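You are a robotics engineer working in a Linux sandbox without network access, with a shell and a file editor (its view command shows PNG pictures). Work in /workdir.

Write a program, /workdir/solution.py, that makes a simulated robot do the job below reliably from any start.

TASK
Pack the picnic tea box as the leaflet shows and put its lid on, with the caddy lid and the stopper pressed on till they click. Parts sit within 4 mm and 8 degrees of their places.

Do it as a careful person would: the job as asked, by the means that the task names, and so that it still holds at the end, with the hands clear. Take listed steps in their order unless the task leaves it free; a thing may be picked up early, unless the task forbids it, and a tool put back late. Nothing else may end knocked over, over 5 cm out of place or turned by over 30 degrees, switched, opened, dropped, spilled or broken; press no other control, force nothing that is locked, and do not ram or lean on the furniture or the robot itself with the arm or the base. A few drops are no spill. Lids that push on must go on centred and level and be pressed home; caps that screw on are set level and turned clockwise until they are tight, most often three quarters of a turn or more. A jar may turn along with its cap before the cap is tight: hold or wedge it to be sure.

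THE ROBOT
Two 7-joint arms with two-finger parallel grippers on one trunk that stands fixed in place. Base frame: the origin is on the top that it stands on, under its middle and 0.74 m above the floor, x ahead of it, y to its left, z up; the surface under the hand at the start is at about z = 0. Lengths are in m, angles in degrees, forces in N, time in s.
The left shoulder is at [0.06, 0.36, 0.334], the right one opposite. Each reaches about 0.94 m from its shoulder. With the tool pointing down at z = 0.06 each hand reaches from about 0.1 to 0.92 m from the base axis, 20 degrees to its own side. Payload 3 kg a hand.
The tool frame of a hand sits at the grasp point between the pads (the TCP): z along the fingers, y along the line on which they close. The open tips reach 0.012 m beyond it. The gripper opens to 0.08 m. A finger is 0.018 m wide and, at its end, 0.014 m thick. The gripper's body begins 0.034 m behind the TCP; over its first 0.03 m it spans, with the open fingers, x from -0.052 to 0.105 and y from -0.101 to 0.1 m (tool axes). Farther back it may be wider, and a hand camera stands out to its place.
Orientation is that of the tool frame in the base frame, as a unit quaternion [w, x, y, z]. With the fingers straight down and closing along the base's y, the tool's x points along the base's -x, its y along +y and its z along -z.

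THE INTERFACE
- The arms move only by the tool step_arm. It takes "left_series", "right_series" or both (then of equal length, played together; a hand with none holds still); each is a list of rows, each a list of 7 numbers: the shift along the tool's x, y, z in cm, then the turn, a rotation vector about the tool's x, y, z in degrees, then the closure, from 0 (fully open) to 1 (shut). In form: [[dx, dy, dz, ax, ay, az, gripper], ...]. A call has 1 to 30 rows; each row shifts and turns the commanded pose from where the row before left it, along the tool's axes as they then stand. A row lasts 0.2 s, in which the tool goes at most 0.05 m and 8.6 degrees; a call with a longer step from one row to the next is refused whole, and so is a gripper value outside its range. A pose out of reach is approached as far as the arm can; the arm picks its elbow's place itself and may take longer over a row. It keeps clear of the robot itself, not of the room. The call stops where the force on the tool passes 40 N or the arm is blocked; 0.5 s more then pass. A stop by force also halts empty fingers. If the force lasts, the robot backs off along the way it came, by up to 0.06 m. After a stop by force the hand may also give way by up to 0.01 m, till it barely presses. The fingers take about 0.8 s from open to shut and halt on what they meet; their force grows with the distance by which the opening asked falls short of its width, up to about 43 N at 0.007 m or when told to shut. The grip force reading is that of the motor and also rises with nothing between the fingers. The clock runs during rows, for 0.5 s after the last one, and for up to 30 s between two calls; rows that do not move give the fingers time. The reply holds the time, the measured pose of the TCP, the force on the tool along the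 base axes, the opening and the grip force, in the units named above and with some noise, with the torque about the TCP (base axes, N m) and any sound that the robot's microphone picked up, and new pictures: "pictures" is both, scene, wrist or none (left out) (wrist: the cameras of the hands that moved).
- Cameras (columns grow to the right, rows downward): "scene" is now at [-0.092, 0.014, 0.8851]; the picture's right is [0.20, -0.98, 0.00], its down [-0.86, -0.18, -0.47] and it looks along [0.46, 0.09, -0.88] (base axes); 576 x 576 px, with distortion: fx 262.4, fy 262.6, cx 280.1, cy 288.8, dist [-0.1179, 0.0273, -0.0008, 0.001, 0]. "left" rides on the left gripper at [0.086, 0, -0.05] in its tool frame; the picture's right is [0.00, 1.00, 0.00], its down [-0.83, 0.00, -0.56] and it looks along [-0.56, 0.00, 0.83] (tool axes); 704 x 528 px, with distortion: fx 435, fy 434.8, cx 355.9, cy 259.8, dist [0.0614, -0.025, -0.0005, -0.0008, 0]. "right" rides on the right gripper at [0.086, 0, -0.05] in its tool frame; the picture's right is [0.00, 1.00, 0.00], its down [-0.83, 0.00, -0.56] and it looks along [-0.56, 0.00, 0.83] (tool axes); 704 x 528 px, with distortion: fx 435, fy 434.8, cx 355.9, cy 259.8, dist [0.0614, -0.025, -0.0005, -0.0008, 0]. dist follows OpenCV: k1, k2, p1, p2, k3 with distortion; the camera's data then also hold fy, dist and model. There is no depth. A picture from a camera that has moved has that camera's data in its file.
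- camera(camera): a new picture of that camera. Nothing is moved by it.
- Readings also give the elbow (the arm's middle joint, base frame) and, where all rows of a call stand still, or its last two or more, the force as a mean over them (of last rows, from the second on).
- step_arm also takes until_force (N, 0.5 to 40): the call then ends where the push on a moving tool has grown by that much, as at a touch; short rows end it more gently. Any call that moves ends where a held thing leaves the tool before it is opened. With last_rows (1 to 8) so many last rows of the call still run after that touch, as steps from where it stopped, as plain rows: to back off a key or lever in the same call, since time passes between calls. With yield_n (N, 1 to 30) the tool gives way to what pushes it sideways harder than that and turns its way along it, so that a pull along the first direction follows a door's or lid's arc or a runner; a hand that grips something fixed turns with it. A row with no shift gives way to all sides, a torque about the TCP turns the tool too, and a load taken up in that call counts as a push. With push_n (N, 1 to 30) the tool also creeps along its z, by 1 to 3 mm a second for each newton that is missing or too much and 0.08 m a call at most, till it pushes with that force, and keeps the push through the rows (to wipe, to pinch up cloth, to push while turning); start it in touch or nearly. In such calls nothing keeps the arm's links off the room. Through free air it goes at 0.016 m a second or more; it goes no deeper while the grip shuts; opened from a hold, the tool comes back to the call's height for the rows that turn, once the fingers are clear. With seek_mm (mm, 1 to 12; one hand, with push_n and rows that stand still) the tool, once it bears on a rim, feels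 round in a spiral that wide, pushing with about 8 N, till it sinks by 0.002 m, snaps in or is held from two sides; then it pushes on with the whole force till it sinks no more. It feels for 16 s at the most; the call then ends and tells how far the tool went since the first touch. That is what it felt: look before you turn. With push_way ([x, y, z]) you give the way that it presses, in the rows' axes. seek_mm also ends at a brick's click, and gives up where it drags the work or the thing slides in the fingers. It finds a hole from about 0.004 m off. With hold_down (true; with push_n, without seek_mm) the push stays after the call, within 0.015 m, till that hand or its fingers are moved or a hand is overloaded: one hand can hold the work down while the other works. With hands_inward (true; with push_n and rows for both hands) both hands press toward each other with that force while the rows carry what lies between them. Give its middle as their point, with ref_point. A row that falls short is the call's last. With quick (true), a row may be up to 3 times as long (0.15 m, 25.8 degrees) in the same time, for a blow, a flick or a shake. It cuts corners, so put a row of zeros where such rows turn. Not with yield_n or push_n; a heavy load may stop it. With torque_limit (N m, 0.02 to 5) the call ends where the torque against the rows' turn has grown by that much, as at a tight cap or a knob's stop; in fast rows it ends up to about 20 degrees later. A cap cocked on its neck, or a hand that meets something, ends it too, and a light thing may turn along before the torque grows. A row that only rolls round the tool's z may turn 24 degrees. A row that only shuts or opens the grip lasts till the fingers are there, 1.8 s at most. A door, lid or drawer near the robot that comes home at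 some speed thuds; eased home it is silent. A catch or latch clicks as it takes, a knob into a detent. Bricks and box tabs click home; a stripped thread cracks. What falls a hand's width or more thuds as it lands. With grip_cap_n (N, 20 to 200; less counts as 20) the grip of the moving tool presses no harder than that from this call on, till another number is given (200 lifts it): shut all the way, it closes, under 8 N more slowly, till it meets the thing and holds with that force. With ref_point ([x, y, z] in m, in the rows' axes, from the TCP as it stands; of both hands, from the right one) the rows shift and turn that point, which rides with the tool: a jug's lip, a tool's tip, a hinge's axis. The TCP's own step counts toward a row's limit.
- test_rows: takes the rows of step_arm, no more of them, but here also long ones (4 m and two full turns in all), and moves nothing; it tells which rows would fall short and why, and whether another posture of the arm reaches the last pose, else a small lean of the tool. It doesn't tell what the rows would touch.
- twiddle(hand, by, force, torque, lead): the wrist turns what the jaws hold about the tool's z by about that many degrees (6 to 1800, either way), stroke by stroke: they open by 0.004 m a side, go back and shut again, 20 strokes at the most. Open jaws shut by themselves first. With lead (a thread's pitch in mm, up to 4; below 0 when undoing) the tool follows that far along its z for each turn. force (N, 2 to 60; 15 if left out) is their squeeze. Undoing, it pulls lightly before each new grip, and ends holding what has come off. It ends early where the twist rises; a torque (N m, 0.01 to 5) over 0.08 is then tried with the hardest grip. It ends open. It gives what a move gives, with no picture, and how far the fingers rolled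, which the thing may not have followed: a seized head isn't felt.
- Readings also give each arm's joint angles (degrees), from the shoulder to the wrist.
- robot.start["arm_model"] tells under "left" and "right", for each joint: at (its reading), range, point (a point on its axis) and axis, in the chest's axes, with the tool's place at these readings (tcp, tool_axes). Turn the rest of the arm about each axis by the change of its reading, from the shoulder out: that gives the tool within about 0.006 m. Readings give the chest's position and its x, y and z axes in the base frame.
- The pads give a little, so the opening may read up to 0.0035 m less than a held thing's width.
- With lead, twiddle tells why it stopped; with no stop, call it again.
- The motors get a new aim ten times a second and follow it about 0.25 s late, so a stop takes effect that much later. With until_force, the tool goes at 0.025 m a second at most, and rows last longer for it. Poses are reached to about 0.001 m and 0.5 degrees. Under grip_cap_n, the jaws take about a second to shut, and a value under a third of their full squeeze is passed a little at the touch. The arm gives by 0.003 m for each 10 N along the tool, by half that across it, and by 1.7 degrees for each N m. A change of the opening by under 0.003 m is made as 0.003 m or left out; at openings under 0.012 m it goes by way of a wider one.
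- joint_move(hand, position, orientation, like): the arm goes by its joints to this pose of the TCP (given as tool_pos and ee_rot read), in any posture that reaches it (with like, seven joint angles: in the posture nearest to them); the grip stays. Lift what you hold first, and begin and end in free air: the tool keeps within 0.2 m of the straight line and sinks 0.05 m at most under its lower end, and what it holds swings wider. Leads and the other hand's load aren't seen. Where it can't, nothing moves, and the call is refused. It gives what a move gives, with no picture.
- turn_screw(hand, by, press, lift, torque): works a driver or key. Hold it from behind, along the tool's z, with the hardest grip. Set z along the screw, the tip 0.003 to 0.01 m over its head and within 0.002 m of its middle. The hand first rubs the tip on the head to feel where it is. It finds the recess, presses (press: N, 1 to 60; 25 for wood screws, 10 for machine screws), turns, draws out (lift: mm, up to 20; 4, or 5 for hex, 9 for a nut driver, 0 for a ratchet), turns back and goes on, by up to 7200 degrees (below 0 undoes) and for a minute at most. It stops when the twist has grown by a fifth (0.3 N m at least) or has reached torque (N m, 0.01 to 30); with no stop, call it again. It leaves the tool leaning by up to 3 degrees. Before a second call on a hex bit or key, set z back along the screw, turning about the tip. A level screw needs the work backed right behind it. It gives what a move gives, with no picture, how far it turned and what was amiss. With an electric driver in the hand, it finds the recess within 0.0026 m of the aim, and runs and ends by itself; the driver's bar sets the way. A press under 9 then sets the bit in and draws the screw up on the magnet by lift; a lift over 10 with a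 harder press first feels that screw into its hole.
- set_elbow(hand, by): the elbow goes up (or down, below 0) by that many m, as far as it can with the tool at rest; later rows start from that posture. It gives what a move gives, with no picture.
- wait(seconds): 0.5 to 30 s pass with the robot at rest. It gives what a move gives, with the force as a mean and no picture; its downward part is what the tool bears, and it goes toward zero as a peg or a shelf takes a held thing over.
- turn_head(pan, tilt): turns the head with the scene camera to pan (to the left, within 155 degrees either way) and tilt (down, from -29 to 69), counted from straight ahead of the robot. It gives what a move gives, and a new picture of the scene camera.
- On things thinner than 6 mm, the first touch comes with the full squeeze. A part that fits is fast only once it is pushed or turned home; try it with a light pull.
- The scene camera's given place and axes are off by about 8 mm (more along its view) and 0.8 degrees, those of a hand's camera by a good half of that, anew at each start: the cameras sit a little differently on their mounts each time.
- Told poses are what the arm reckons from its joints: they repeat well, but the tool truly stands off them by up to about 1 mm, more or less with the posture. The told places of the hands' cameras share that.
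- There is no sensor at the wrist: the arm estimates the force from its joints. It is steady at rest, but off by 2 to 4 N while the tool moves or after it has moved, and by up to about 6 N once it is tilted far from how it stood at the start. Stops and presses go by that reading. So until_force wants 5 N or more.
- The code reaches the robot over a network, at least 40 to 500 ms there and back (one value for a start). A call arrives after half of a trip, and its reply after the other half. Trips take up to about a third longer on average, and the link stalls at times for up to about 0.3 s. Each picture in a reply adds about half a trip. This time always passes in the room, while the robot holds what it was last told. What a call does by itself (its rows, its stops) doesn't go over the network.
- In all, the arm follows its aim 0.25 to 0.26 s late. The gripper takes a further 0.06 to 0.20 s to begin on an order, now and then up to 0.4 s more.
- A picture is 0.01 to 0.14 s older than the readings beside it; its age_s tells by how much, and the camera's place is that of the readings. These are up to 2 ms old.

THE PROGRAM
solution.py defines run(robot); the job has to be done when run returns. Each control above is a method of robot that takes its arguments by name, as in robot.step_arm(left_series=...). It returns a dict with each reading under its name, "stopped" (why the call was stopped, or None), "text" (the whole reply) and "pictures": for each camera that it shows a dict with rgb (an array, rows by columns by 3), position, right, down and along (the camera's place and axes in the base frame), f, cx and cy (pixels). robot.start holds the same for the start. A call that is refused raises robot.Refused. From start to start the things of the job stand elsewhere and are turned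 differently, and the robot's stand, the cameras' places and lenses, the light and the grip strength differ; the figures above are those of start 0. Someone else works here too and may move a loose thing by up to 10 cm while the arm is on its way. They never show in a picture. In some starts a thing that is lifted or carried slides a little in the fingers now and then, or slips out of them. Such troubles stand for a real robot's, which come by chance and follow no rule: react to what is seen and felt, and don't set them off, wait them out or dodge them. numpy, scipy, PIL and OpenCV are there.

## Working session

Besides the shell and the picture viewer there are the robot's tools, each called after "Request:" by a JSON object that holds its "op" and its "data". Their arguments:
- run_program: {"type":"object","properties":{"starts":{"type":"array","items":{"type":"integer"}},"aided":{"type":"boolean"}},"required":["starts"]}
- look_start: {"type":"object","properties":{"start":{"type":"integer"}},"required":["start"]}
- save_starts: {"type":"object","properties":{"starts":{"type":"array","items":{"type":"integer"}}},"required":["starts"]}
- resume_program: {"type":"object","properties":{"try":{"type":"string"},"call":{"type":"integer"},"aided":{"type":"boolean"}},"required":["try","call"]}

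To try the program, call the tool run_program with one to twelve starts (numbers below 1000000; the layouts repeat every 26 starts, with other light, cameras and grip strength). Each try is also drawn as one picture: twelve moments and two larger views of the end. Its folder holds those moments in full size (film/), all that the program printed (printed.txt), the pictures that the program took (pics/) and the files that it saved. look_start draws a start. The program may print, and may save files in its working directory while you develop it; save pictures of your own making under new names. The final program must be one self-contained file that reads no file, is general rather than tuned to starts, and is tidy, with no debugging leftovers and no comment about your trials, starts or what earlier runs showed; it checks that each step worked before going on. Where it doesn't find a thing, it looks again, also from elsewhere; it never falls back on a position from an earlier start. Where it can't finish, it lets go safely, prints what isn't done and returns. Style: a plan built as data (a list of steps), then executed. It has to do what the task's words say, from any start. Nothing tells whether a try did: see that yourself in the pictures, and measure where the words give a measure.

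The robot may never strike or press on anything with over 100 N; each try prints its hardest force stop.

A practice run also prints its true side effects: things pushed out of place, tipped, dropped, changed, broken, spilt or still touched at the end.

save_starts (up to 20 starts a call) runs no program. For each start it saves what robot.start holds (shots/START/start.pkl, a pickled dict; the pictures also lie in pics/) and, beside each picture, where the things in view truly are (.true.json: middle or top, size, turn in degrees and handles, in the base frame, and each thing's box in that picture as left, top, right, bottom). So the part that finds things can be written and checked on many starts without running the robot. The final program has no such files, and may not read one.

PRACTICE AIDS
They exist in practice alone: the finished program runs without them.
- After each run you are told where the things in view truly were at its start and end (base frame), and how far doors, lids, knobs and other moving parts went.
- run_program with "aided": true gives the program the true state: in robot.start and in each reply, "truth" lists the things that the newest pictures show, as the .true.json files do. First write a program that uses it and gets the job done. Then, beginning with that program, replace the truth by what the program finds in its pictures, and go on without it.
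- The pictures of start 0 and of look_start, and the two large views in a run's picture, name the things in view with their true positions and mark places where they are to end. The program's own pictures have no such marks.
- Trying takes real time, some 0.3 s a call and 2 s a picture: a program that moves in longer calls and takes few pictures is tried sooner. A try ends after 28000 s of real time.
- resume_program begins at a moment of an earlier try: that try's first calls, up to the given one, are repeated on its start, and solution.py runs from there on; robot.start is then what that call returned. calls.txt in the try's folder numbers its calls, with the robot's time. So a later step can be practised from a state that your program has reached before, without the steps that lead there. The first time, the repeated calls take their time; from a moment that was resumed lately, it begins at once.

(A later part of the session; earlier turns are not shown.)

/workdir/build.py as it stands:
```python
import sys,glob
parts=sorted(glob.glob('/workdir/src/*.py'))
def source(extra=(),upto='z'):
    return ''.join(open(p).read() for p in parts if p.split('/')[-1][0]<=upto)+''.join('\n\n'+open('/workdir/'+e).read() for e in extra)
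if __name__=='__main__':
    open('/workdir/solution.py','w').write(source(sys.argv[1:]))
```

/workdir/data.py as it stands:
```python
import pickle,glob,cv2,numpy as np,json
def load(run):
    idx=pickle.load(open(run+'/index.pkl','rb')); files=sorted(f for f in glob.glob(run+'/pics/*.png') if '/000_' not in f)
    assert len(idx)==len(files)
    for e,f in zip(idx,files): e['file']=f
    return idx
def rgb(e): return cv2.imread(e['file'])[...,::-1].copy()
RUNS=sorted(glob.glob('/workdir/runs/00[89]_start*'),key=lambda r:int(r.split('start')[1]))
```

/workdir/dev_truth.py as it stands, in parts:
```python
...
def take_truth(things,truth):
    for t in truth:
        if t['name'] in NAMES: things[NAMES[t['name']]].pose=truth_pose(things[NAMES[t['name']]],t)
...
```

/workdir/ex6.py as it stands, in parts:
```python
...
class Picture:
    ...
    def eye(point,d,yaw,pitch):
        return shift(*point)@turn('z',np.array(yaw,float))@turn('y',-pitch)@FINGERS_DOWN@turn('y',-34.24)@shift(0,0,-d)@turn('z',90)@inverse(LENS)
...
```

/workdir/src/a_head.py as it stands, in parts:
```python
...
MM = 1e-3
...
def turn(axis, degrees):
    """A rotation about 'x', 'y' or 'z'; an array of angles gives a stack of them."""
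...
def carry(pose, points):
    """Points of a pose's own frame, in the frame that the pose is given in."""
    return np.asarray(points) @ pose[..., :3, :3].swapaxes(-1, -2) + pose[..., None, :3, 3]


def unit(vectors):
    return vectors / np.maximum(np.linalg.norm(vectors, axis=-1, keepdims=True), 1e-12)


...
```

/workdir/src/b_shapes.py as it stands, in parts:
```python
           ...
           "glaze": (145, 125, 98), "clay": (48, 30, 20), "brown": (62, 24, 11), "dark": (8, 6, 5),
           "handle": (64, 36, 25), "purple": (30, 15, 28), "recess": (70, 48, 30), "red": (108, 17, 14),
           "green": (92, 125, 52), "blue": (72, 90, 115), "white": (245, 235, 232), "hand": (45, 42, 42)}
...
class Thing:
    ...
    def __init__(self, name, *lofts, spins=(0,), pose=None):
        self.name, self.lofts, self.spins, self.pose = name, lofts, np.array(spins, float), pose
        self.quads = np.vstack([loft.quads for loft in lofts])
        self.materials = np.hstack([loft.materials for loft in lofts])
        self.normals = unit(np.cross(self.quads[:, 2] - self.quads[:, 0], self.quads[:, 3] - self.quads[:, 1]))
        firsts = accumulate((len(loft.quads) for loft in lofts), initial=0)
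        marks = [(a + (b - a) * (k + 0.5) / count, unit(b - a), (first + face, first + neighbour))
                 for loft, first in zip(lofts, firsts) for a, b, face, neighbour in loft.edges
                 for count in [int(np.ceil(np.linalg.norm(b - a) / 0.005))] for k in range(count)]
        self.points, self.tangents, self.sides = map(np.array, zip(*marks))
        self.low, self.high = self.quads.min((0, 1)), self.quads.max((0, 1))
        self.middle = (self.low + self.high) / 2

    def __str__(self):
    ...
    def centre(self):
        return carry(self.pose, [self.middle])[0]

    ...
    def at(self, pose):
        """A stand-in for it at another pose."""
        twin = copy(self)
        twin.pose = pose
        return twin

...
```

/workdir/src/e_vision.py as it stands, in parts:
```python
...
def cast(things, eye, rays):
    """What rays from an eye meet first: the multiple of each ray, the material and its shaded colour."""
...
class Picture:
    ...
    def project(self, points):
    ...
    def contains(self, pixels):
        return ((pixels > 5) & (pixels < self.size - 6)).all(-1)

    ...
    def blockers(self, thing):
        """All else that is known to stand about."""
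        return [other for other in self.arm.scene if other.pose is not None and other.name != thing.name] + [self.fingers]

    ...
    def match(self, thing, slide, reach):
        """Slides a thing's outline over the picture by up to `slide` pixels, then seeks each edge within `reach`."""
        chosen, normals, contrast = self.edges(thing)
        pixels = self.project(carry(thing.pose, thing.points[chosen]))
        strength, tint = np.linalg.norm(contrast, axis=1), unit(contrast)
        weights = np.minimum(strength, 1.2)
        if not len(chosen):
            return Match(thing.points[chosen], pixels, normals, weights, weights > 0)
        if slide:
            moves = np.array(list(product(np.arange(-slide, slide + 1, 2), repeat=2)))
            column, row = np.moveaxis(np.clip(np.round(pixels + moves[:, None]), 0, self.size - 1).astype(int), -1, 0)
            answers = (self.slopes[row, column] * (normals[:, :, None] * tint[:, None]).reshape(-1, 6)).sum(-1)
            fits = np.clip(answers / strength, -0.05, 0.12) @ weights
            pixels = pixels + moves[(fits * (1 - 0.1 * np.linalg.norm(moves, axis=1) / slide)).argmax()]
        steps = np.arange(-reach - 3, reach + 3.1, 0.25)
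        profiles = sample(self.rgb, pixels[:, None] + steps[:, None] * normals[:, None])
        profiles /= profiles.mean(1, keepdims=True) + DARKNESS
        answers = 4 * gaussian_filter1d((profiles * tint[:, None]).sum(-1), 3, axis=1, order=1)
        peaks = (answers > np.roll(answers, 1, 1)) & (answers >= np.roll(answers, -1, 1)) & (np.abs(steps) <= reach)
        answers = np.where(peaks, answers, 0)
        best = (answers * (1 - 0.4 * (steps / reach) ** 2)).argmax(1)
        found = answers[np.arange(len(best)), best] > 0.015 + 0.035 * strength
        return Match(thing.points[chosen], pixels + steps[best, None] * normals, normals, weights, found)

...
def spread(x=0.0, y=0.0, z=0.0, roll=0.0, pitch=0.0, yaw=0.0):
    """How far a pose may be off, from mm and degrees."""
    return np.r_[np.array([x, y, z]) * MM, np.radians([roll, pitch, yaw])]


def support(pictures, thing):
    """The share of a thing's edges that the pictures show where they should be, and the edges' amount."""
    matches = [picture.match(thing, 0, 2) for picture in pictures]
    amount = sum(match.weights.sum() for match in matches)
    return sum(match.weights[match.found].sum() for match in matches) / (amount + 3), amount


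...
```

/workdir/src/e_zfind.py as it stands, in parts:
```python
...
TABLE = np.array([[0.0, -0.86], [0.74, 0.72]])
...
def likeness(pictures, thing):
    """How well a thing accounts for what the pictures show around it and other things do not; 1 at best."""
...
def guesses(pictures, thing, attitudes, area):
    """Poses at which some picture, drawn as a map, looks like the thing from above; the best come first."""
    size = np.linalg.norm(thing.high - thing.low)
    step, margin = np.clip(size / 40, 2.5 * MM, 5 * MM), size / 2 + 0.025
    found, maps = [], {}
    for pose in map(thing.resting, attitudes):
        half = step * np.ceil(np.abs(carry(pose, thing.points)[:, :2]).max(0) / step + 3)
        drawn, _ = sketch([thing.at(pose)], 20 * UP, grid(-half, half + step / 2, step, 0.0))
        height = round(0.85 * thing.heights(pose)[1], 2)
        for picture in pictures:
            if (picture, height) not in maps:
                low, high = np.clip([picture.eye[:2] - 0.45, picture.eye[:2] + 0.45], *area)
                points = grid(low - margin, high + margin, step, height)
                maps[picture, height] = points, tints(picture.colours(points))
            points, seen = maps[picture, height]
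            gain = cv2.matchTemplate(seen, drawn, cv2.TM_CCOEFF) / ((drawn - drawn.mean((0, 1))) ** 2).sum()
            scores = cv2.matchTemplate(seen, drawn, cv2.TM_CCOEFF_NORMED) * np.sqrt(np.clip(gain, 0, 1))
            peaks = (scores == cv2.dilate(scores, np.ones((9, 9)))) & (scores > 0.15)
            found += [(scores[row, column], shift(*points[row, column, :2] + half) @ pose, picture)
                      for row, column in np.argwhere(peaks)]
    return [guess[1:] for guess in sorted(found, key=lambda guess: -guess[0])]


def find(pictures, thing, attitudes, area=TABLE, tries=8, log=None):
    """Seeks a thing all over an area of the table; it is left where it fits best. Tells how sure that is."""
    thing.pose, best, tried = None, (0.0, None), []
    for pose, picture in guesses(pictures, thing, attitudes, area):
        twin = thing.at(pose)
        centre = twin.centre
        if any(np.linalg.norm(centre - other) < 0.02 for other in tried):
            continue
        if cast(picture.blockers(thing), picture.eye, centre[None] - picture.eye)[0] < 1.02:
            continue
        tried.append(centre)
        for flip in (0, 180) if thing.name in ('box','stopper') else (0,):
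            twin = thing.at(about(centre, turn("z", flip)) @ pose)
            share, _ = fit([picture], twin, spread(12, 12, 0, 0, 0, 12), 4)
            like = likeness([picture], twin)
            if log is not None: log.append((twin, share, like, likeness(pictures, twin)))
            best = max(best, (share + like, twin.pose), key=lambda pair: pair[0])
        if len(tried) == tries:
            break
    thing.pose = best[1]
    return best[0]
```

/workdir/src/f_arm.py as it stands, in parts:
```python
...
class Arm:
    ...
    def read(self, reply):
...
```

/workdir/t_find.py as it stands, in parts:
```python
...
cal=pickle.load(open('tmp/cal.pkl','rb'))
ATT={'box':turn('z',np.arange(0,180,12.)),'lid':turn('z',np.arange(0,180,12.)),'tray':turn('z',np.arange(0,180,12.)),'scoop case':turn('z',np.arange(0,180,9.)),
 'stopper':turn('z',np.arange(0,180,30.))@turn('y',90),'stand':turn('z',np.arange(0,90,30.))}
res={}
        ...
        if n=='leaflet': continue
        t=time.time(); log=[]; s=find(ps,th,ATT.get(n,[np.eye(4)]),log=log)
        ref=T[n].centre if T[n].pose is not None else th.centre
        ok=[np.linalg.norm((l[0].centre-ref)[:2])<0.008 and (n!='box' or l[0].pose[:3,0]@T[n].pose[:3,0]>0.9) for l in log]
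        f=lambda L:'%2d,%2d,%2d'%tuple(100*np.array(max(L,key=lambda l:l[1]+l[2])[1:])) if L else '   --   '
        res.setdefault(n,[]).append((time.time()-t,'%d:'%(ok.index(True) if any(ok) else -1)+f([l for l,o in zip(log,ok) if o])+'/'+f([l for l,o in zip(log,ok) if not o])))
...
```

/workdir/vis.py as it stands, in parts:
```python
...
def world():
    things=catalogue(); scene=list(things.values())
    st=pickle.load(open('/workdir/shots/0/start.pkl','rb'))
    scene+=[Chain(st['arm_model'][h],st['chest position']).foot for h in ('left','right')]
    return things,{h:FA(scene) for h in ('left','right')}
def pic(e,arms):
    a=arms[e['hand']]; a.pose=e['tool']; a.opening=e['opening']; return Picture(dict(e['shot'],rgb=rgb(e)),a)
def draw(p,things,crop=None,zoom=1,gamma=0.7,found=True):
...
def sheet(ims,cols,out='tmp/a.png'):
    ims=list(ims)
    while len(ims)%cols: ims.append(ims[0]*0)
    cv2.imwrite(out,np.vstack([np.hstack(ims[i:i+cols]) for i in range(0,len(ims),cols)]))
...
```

```bash
cd /workdir && python - <<'E'
s=open('/workdir/src/e_zfind.py').read()
a=s.index('def find(')
s=s[:a]+'''def find(pictures, thing, attitudes, area=TABLE, log=None):
    """Seeks a thing over an area of the table. Gives how sure the best find is (2 at best), and its pose."""
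    finds, tried = [(0.0, None)], []
    for pose, picture in guesses(pictures, thing, attitudes, area):
        twin, corners = thing.at(pose), carry(pose, [thing.low, thing.high])
        hidden = cast(picture.blockers(thing), picture.eye, twin.centre[None] - picture.eye)[0] < 1.02
        if not hidden and all(np.linalg.norm(corners - other) > 0.25 * thing.size for other in tried):
            tried.append(corners)
            finds.append((fit(pictures, twin, spread(12, 12, 0, 0, 0, 12), 4)[0] + likeness(pictures, twin), twin.pose))
            if log is not None: log.append((twin, support(pictures,twin)[0], likeness(pictures, twin)))
            if len(tried) == 12:
                break
    return max(finds, key=lambda found: found[0])
'''
s=s.replace('''    size = np.linalg.norm(thing.high - thing.low)
    step, margin = np.clip(size / 40, 2.5 * MM, 5 * MM), size / 2 + 0.025
''','''    step, margin = np.clip(thing.size / 40, 2.5 * MM, 5 * MM), thing.size / 2 + 0.025
''')
open('/workdir/src/e_zfind.py','w').write(s)
s=open('/workdir/src/b_shapes.py').read()
s=s.replace('''        self.middle = (self.low + self.high) / 2
''','''        self.middle, self.size = (self.low + self.high) / 2, np.linalg.norm(self.high - self.low)
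''')
open('/workdir/src/b_shapes.py','w').write(s)
s=open('/workdir/t_find.py').read()
s=s.replace("'box':turn('z',np.arange(0,180,12.))","'box':turn('z',np.arange(0,360,15.))").replace("np.arange(0,180,30.))@","np.arange(0,360,30.))@")
s=s.replace("s=find(ps","s,th.pose=find(ps").replace("'%2d,%2d,%2d'","'%2d,%2d'").replace("'   --   '","' --  '")
open('/workdir/t_find.py','w').write(s)
E
(python t_find.py 2 4 > tmp/o0 & python t_find.py 1 4 > tmp/o1; wait; cat tmp/o0 tmp/o1)
```

```text
       box t 13.2 0:90,78/79,66 0:87,74/79,63 0:88,72/76,58 0:87,71/80,58 0:89,66/82,53 0:90,60/79,50
       lid t 4.8 0:98,89/42,71 0:94,84/35,53 0:91,66/41,64 0:88,71/30,62 0:92,81/67,54 0:95,80/63,58
      tray t 8.5 0:87,80/20,64 0:81,69/20,59 0:88,77/26,64 1:87,78/13,57 0:86,72/35,54 0:91,79/32,46
      bowl t 9.5 0:87,66/15,29 0:76,62/15,15 0:88,62/35,40 0:90,67/12,21 0:89,56/38, 8 1:80,51/22,16
scoop case t 5.4 8:89,42/69,37 0:93,87/66,65 0:93,59/58,48 0:76,80/43,61 0:93,81/83,46 0:89,70/55,49
     stand t 5.6 0:97,77/38,19 0:97,78/34,49 0:96,78/27,32 0:96,80/31,35 0:97,77/28,49 0:99,83/43,25
     caddy t 1.6 0:74,82/ --   0:87,70/27, 9 0:87,77/ --   0:83,80/27, 9 0:87,75/ --   0:81,76/ --  
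 caddy lid t 5.1 0:77,71/59,71 0:74,66/68,19 0:87,64/62,52 0:83,64/57,23 0:83,75/71,15 0:77,60/51,11
     flask t 2.4 0:88,55/57, 0 0:87,65/46,20 0:85,47/29, 6 0:89,37/ --   0:90,75/57, 0 0:82,69/52, 0
     whisk t 11.1 3:84,35/33,17 2:81,54/55, 0 2:92,47/33,14 1:93,55/39,25 2:89,48/50, 0 5:75,37/35,14
      tube t 10.1 0:78,81/33,32 0:67,70/50,61 0:85,77/36,51 0:85,77/36,63 0:86,72/52,62 0:63,59/30,37
   stopper t 9.0 0:90,87/42,45 0:88,82/58,60 0:91,70/76,49 0:89,64/47,61 0:93,77/53,64 0:83,65/52,45
       box t 13.1 0:87,73/77,63 0:89,66/39,45 0:88,74/78,64 0:88,81/79,71 0:90,77/80,64 0:88,69/82,58
       lid t 5.5 0:66,84/40,61 0:86,65/43,58 0:89,77/36,60 0:86,74/40,65 0:90,81/36,50 0:87,71/56,63
      tray t 8.2 0:84,71/22,46 0:79,73/13,54 0:88,71/21,62 1:88,76/16,61 0:82,65/23,56 0:88,80/ 1,52
      bowl t 9.9 0:93,53/33,39 0:74,55/15,14 0:81,61/29,37 2:90,59/20,28 0:78,61/19,18 0:90,63/20,27
scoop case t 5.4 0:84,78/61,55 0:89,79/54,52 0:88,79/50,59 0:93,74/65,64 0:89,82/70,75 0:90,80/42,57
     stand t 4.8 0:96,81/41,38 0:96,82/41,23 0:97,83/21,46 0:96,80/35,16 0:97,79/55,69 0:97,80/41,16
     caddy t 1.4 0:88,76/ 7, 0 0:89,84/ --   0:82,79/ --   0:92,76/ --   0:80,75/25, 0 0:80,69/34, 4
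 caddy lid t 5.9 -1: --  /68,68 0:80,70/55,19 0:77,74/66,17 -1: --  /67,71 0:60,68/48,19 -1: --  /63,69
     flask t 2.9 0:86,57/32,20 0:88,65/37,10 0:88,67/27, 0 0:88,48/ --   0:85,45/36, 3 0:89,41/49, 1
     whisk t 10.6 3:69,43/33, 4 4:91,49/62,33 1:91,57/39,11 1:89,50/45,26 3:90,44/49, 0 1:79,58/67, 0
      tube t 10.3 0:73,67/32,48 0:60,57/42,64 2:62,52/39,58 0:70,78/41,64 0:60,45/45,62 0:76,82/43,44
   stopper t 8.6 0:74,79/71,47 0:89,69/68,56 0:89,79/73,50 0:94,76/67,64 0:91,82/59,55 0:86,72/64,61
```

```bash
cd /workdir && cat > t2.py <<'E'
from vis import *
cal=pickle.load(open('tmp/cal.pkl','rb')); ims=[]
for i in (1,13,21):
    r=RUNS[i]; idx=load(r); things,arms=world()
    for e in idx[:10][::-1]: take_truth(things,e['truth'])
    for h in arms: arms[h].mount=cal[r,h][0]
    ps=[pic(e,arms) for e in idx if e['tag']=='survey']; th=things['caddy lid']; c=th.centre; P=th.pose
    g=guesses(ps,th,[np.eye(4)],TABLE); print([( (x[0][:2,3]-c[:2])*1000).round() for x in g[:4]])
    s,th.pose=find(ps,th,[np.eye(4)]); print(s,(th.centre-c)*1000)
    for p in ps:
        if p.contains(p.project(th.centre[None]))[0]: ims.append(draw(p,[th],crop=300))
sheet(ims,4)
E
python t2.py
```

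```text
[array([ 3., -3.]), array([3., 7.]), array([ -57., -160.]), array([ -42., -160.])]
1.372618306847768 [6.14 5.18 0.  ]
[array([4., 5.]), array([-141.,  462.]), array([ 49., 265.]), array([-141.,  499.])]
1.3864732966724977 [6.44 5.22 0.  ]
[array([2., 5.]), array([ 2., 16.]), array([-228.,   39.]), array([-215.,   37.])]
1.326902511318985 [7.53 5.96 0.  ]
```

View /workdir/tmp/a.png

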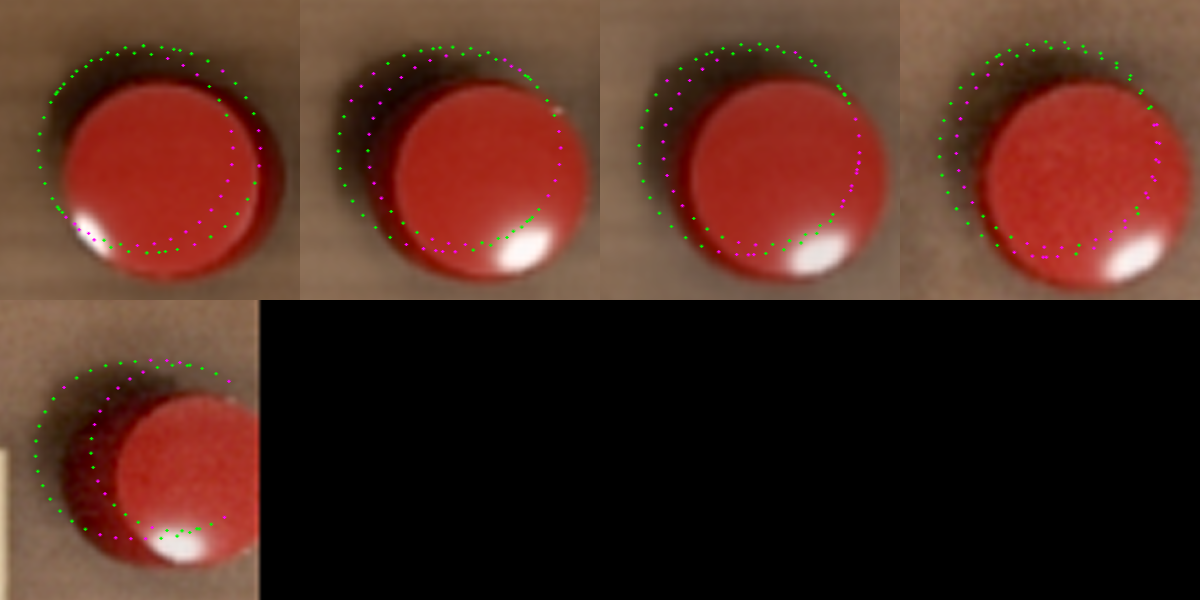

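```bash
cd /workdir && python - <<'E'
s=open('/workdir/src/e_vision.py').read()
s=s.replace('''        strength, tint = np.linalg.norm(contrast, axis=1), unit(contrast)
''','''        tint = unit(contrast - 0.8 * contrast.mean(1, keepdims=True))  # Hue counts most: shadows have none.
        strength = (contrast * tint).sum(1)
''')
open('/workdir/src/e_vision.py','w').write(s)
s=open('/workdir/src/b_shapes.py').read()
s=s.replace('"red": (108, 17, 14)','"red": (122, 19, 15)')
open('/workdir/src/b_shapes.py','w').write(s)
E
python t2.py; (python t_prof.py "caddy lid",tube,bowl 2 | grep err > tmp/o0 & python t_prof.py caddy,whisk,flask,tray,box 2 | grep err > tmp/o1; wait; cat tmp/o0 tmp/o1)
```

```text
[array([ 3., -3.]), array([3., 7.]), array([ -57., -160.]), array([ -42., -158.])]
1.5473201040951403 [-0.77 -0.81  0.  ]
[array([4., 5.]), array([-144.,  465.]), array([ 49., 265.]), array([-141.,  496.])]
1.5978674165887892 [ 0.33 -0.97  0.  ]
[array([2., 2.]), array([ 2., 16.]), array([-228.,   39.]), array([-215.,   37.])]
1.5626020729438364 [ 0.2  -0.88  0.  ]
caddy lid 12 err sd [0.37 0.88 0.53] mean [-0.2  -0.38  0.22] max [0.93 1.43 1.29] support [0.73 0.75 0.83]
tube 22 err sd [0.71 0.97 0.66] mean [0.09 0.15 0.58] max [1.52 1.97 1.52] support [0.6  0.66 0.73]
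bowl 10 err sd [0.56 0.77 0.64] mean [-0.23  0.2  -0.09] max [1.23 1.31 0.98] support [0.69 0.71 0.85]
caddy 9 err sd [0.94 1.   0.74] mean [ 0.09 -0.09  0.93] max [1.47 1.76 2.12] support [0.86 0.88 0.91]
whisk 18 err sd [0.53 0.94 0.67] mean [-0.3   0.02 -0.01] max [1.12 1.81 1.14] support [0.74 0.82 0.85]
flask 8 err sd [0.58 0.62 0.77] mean [-0.36 -0.74 -0.07] max [1.04 1.82 1.56] support [0.64 0.67 0.81]
tray 10 err sd [0.66 0.85 0.96] mean [-0.32 -0.   -0.14] max [1.03 1.59 1.49] support [0.75 0.76 0.81]
box 44 err sd [0.5  0.8  0.71] mean [-0.38  0.01 -0.1 ] max [1.53 1.49 1.84] support [0.79 0.82 0.88]
```

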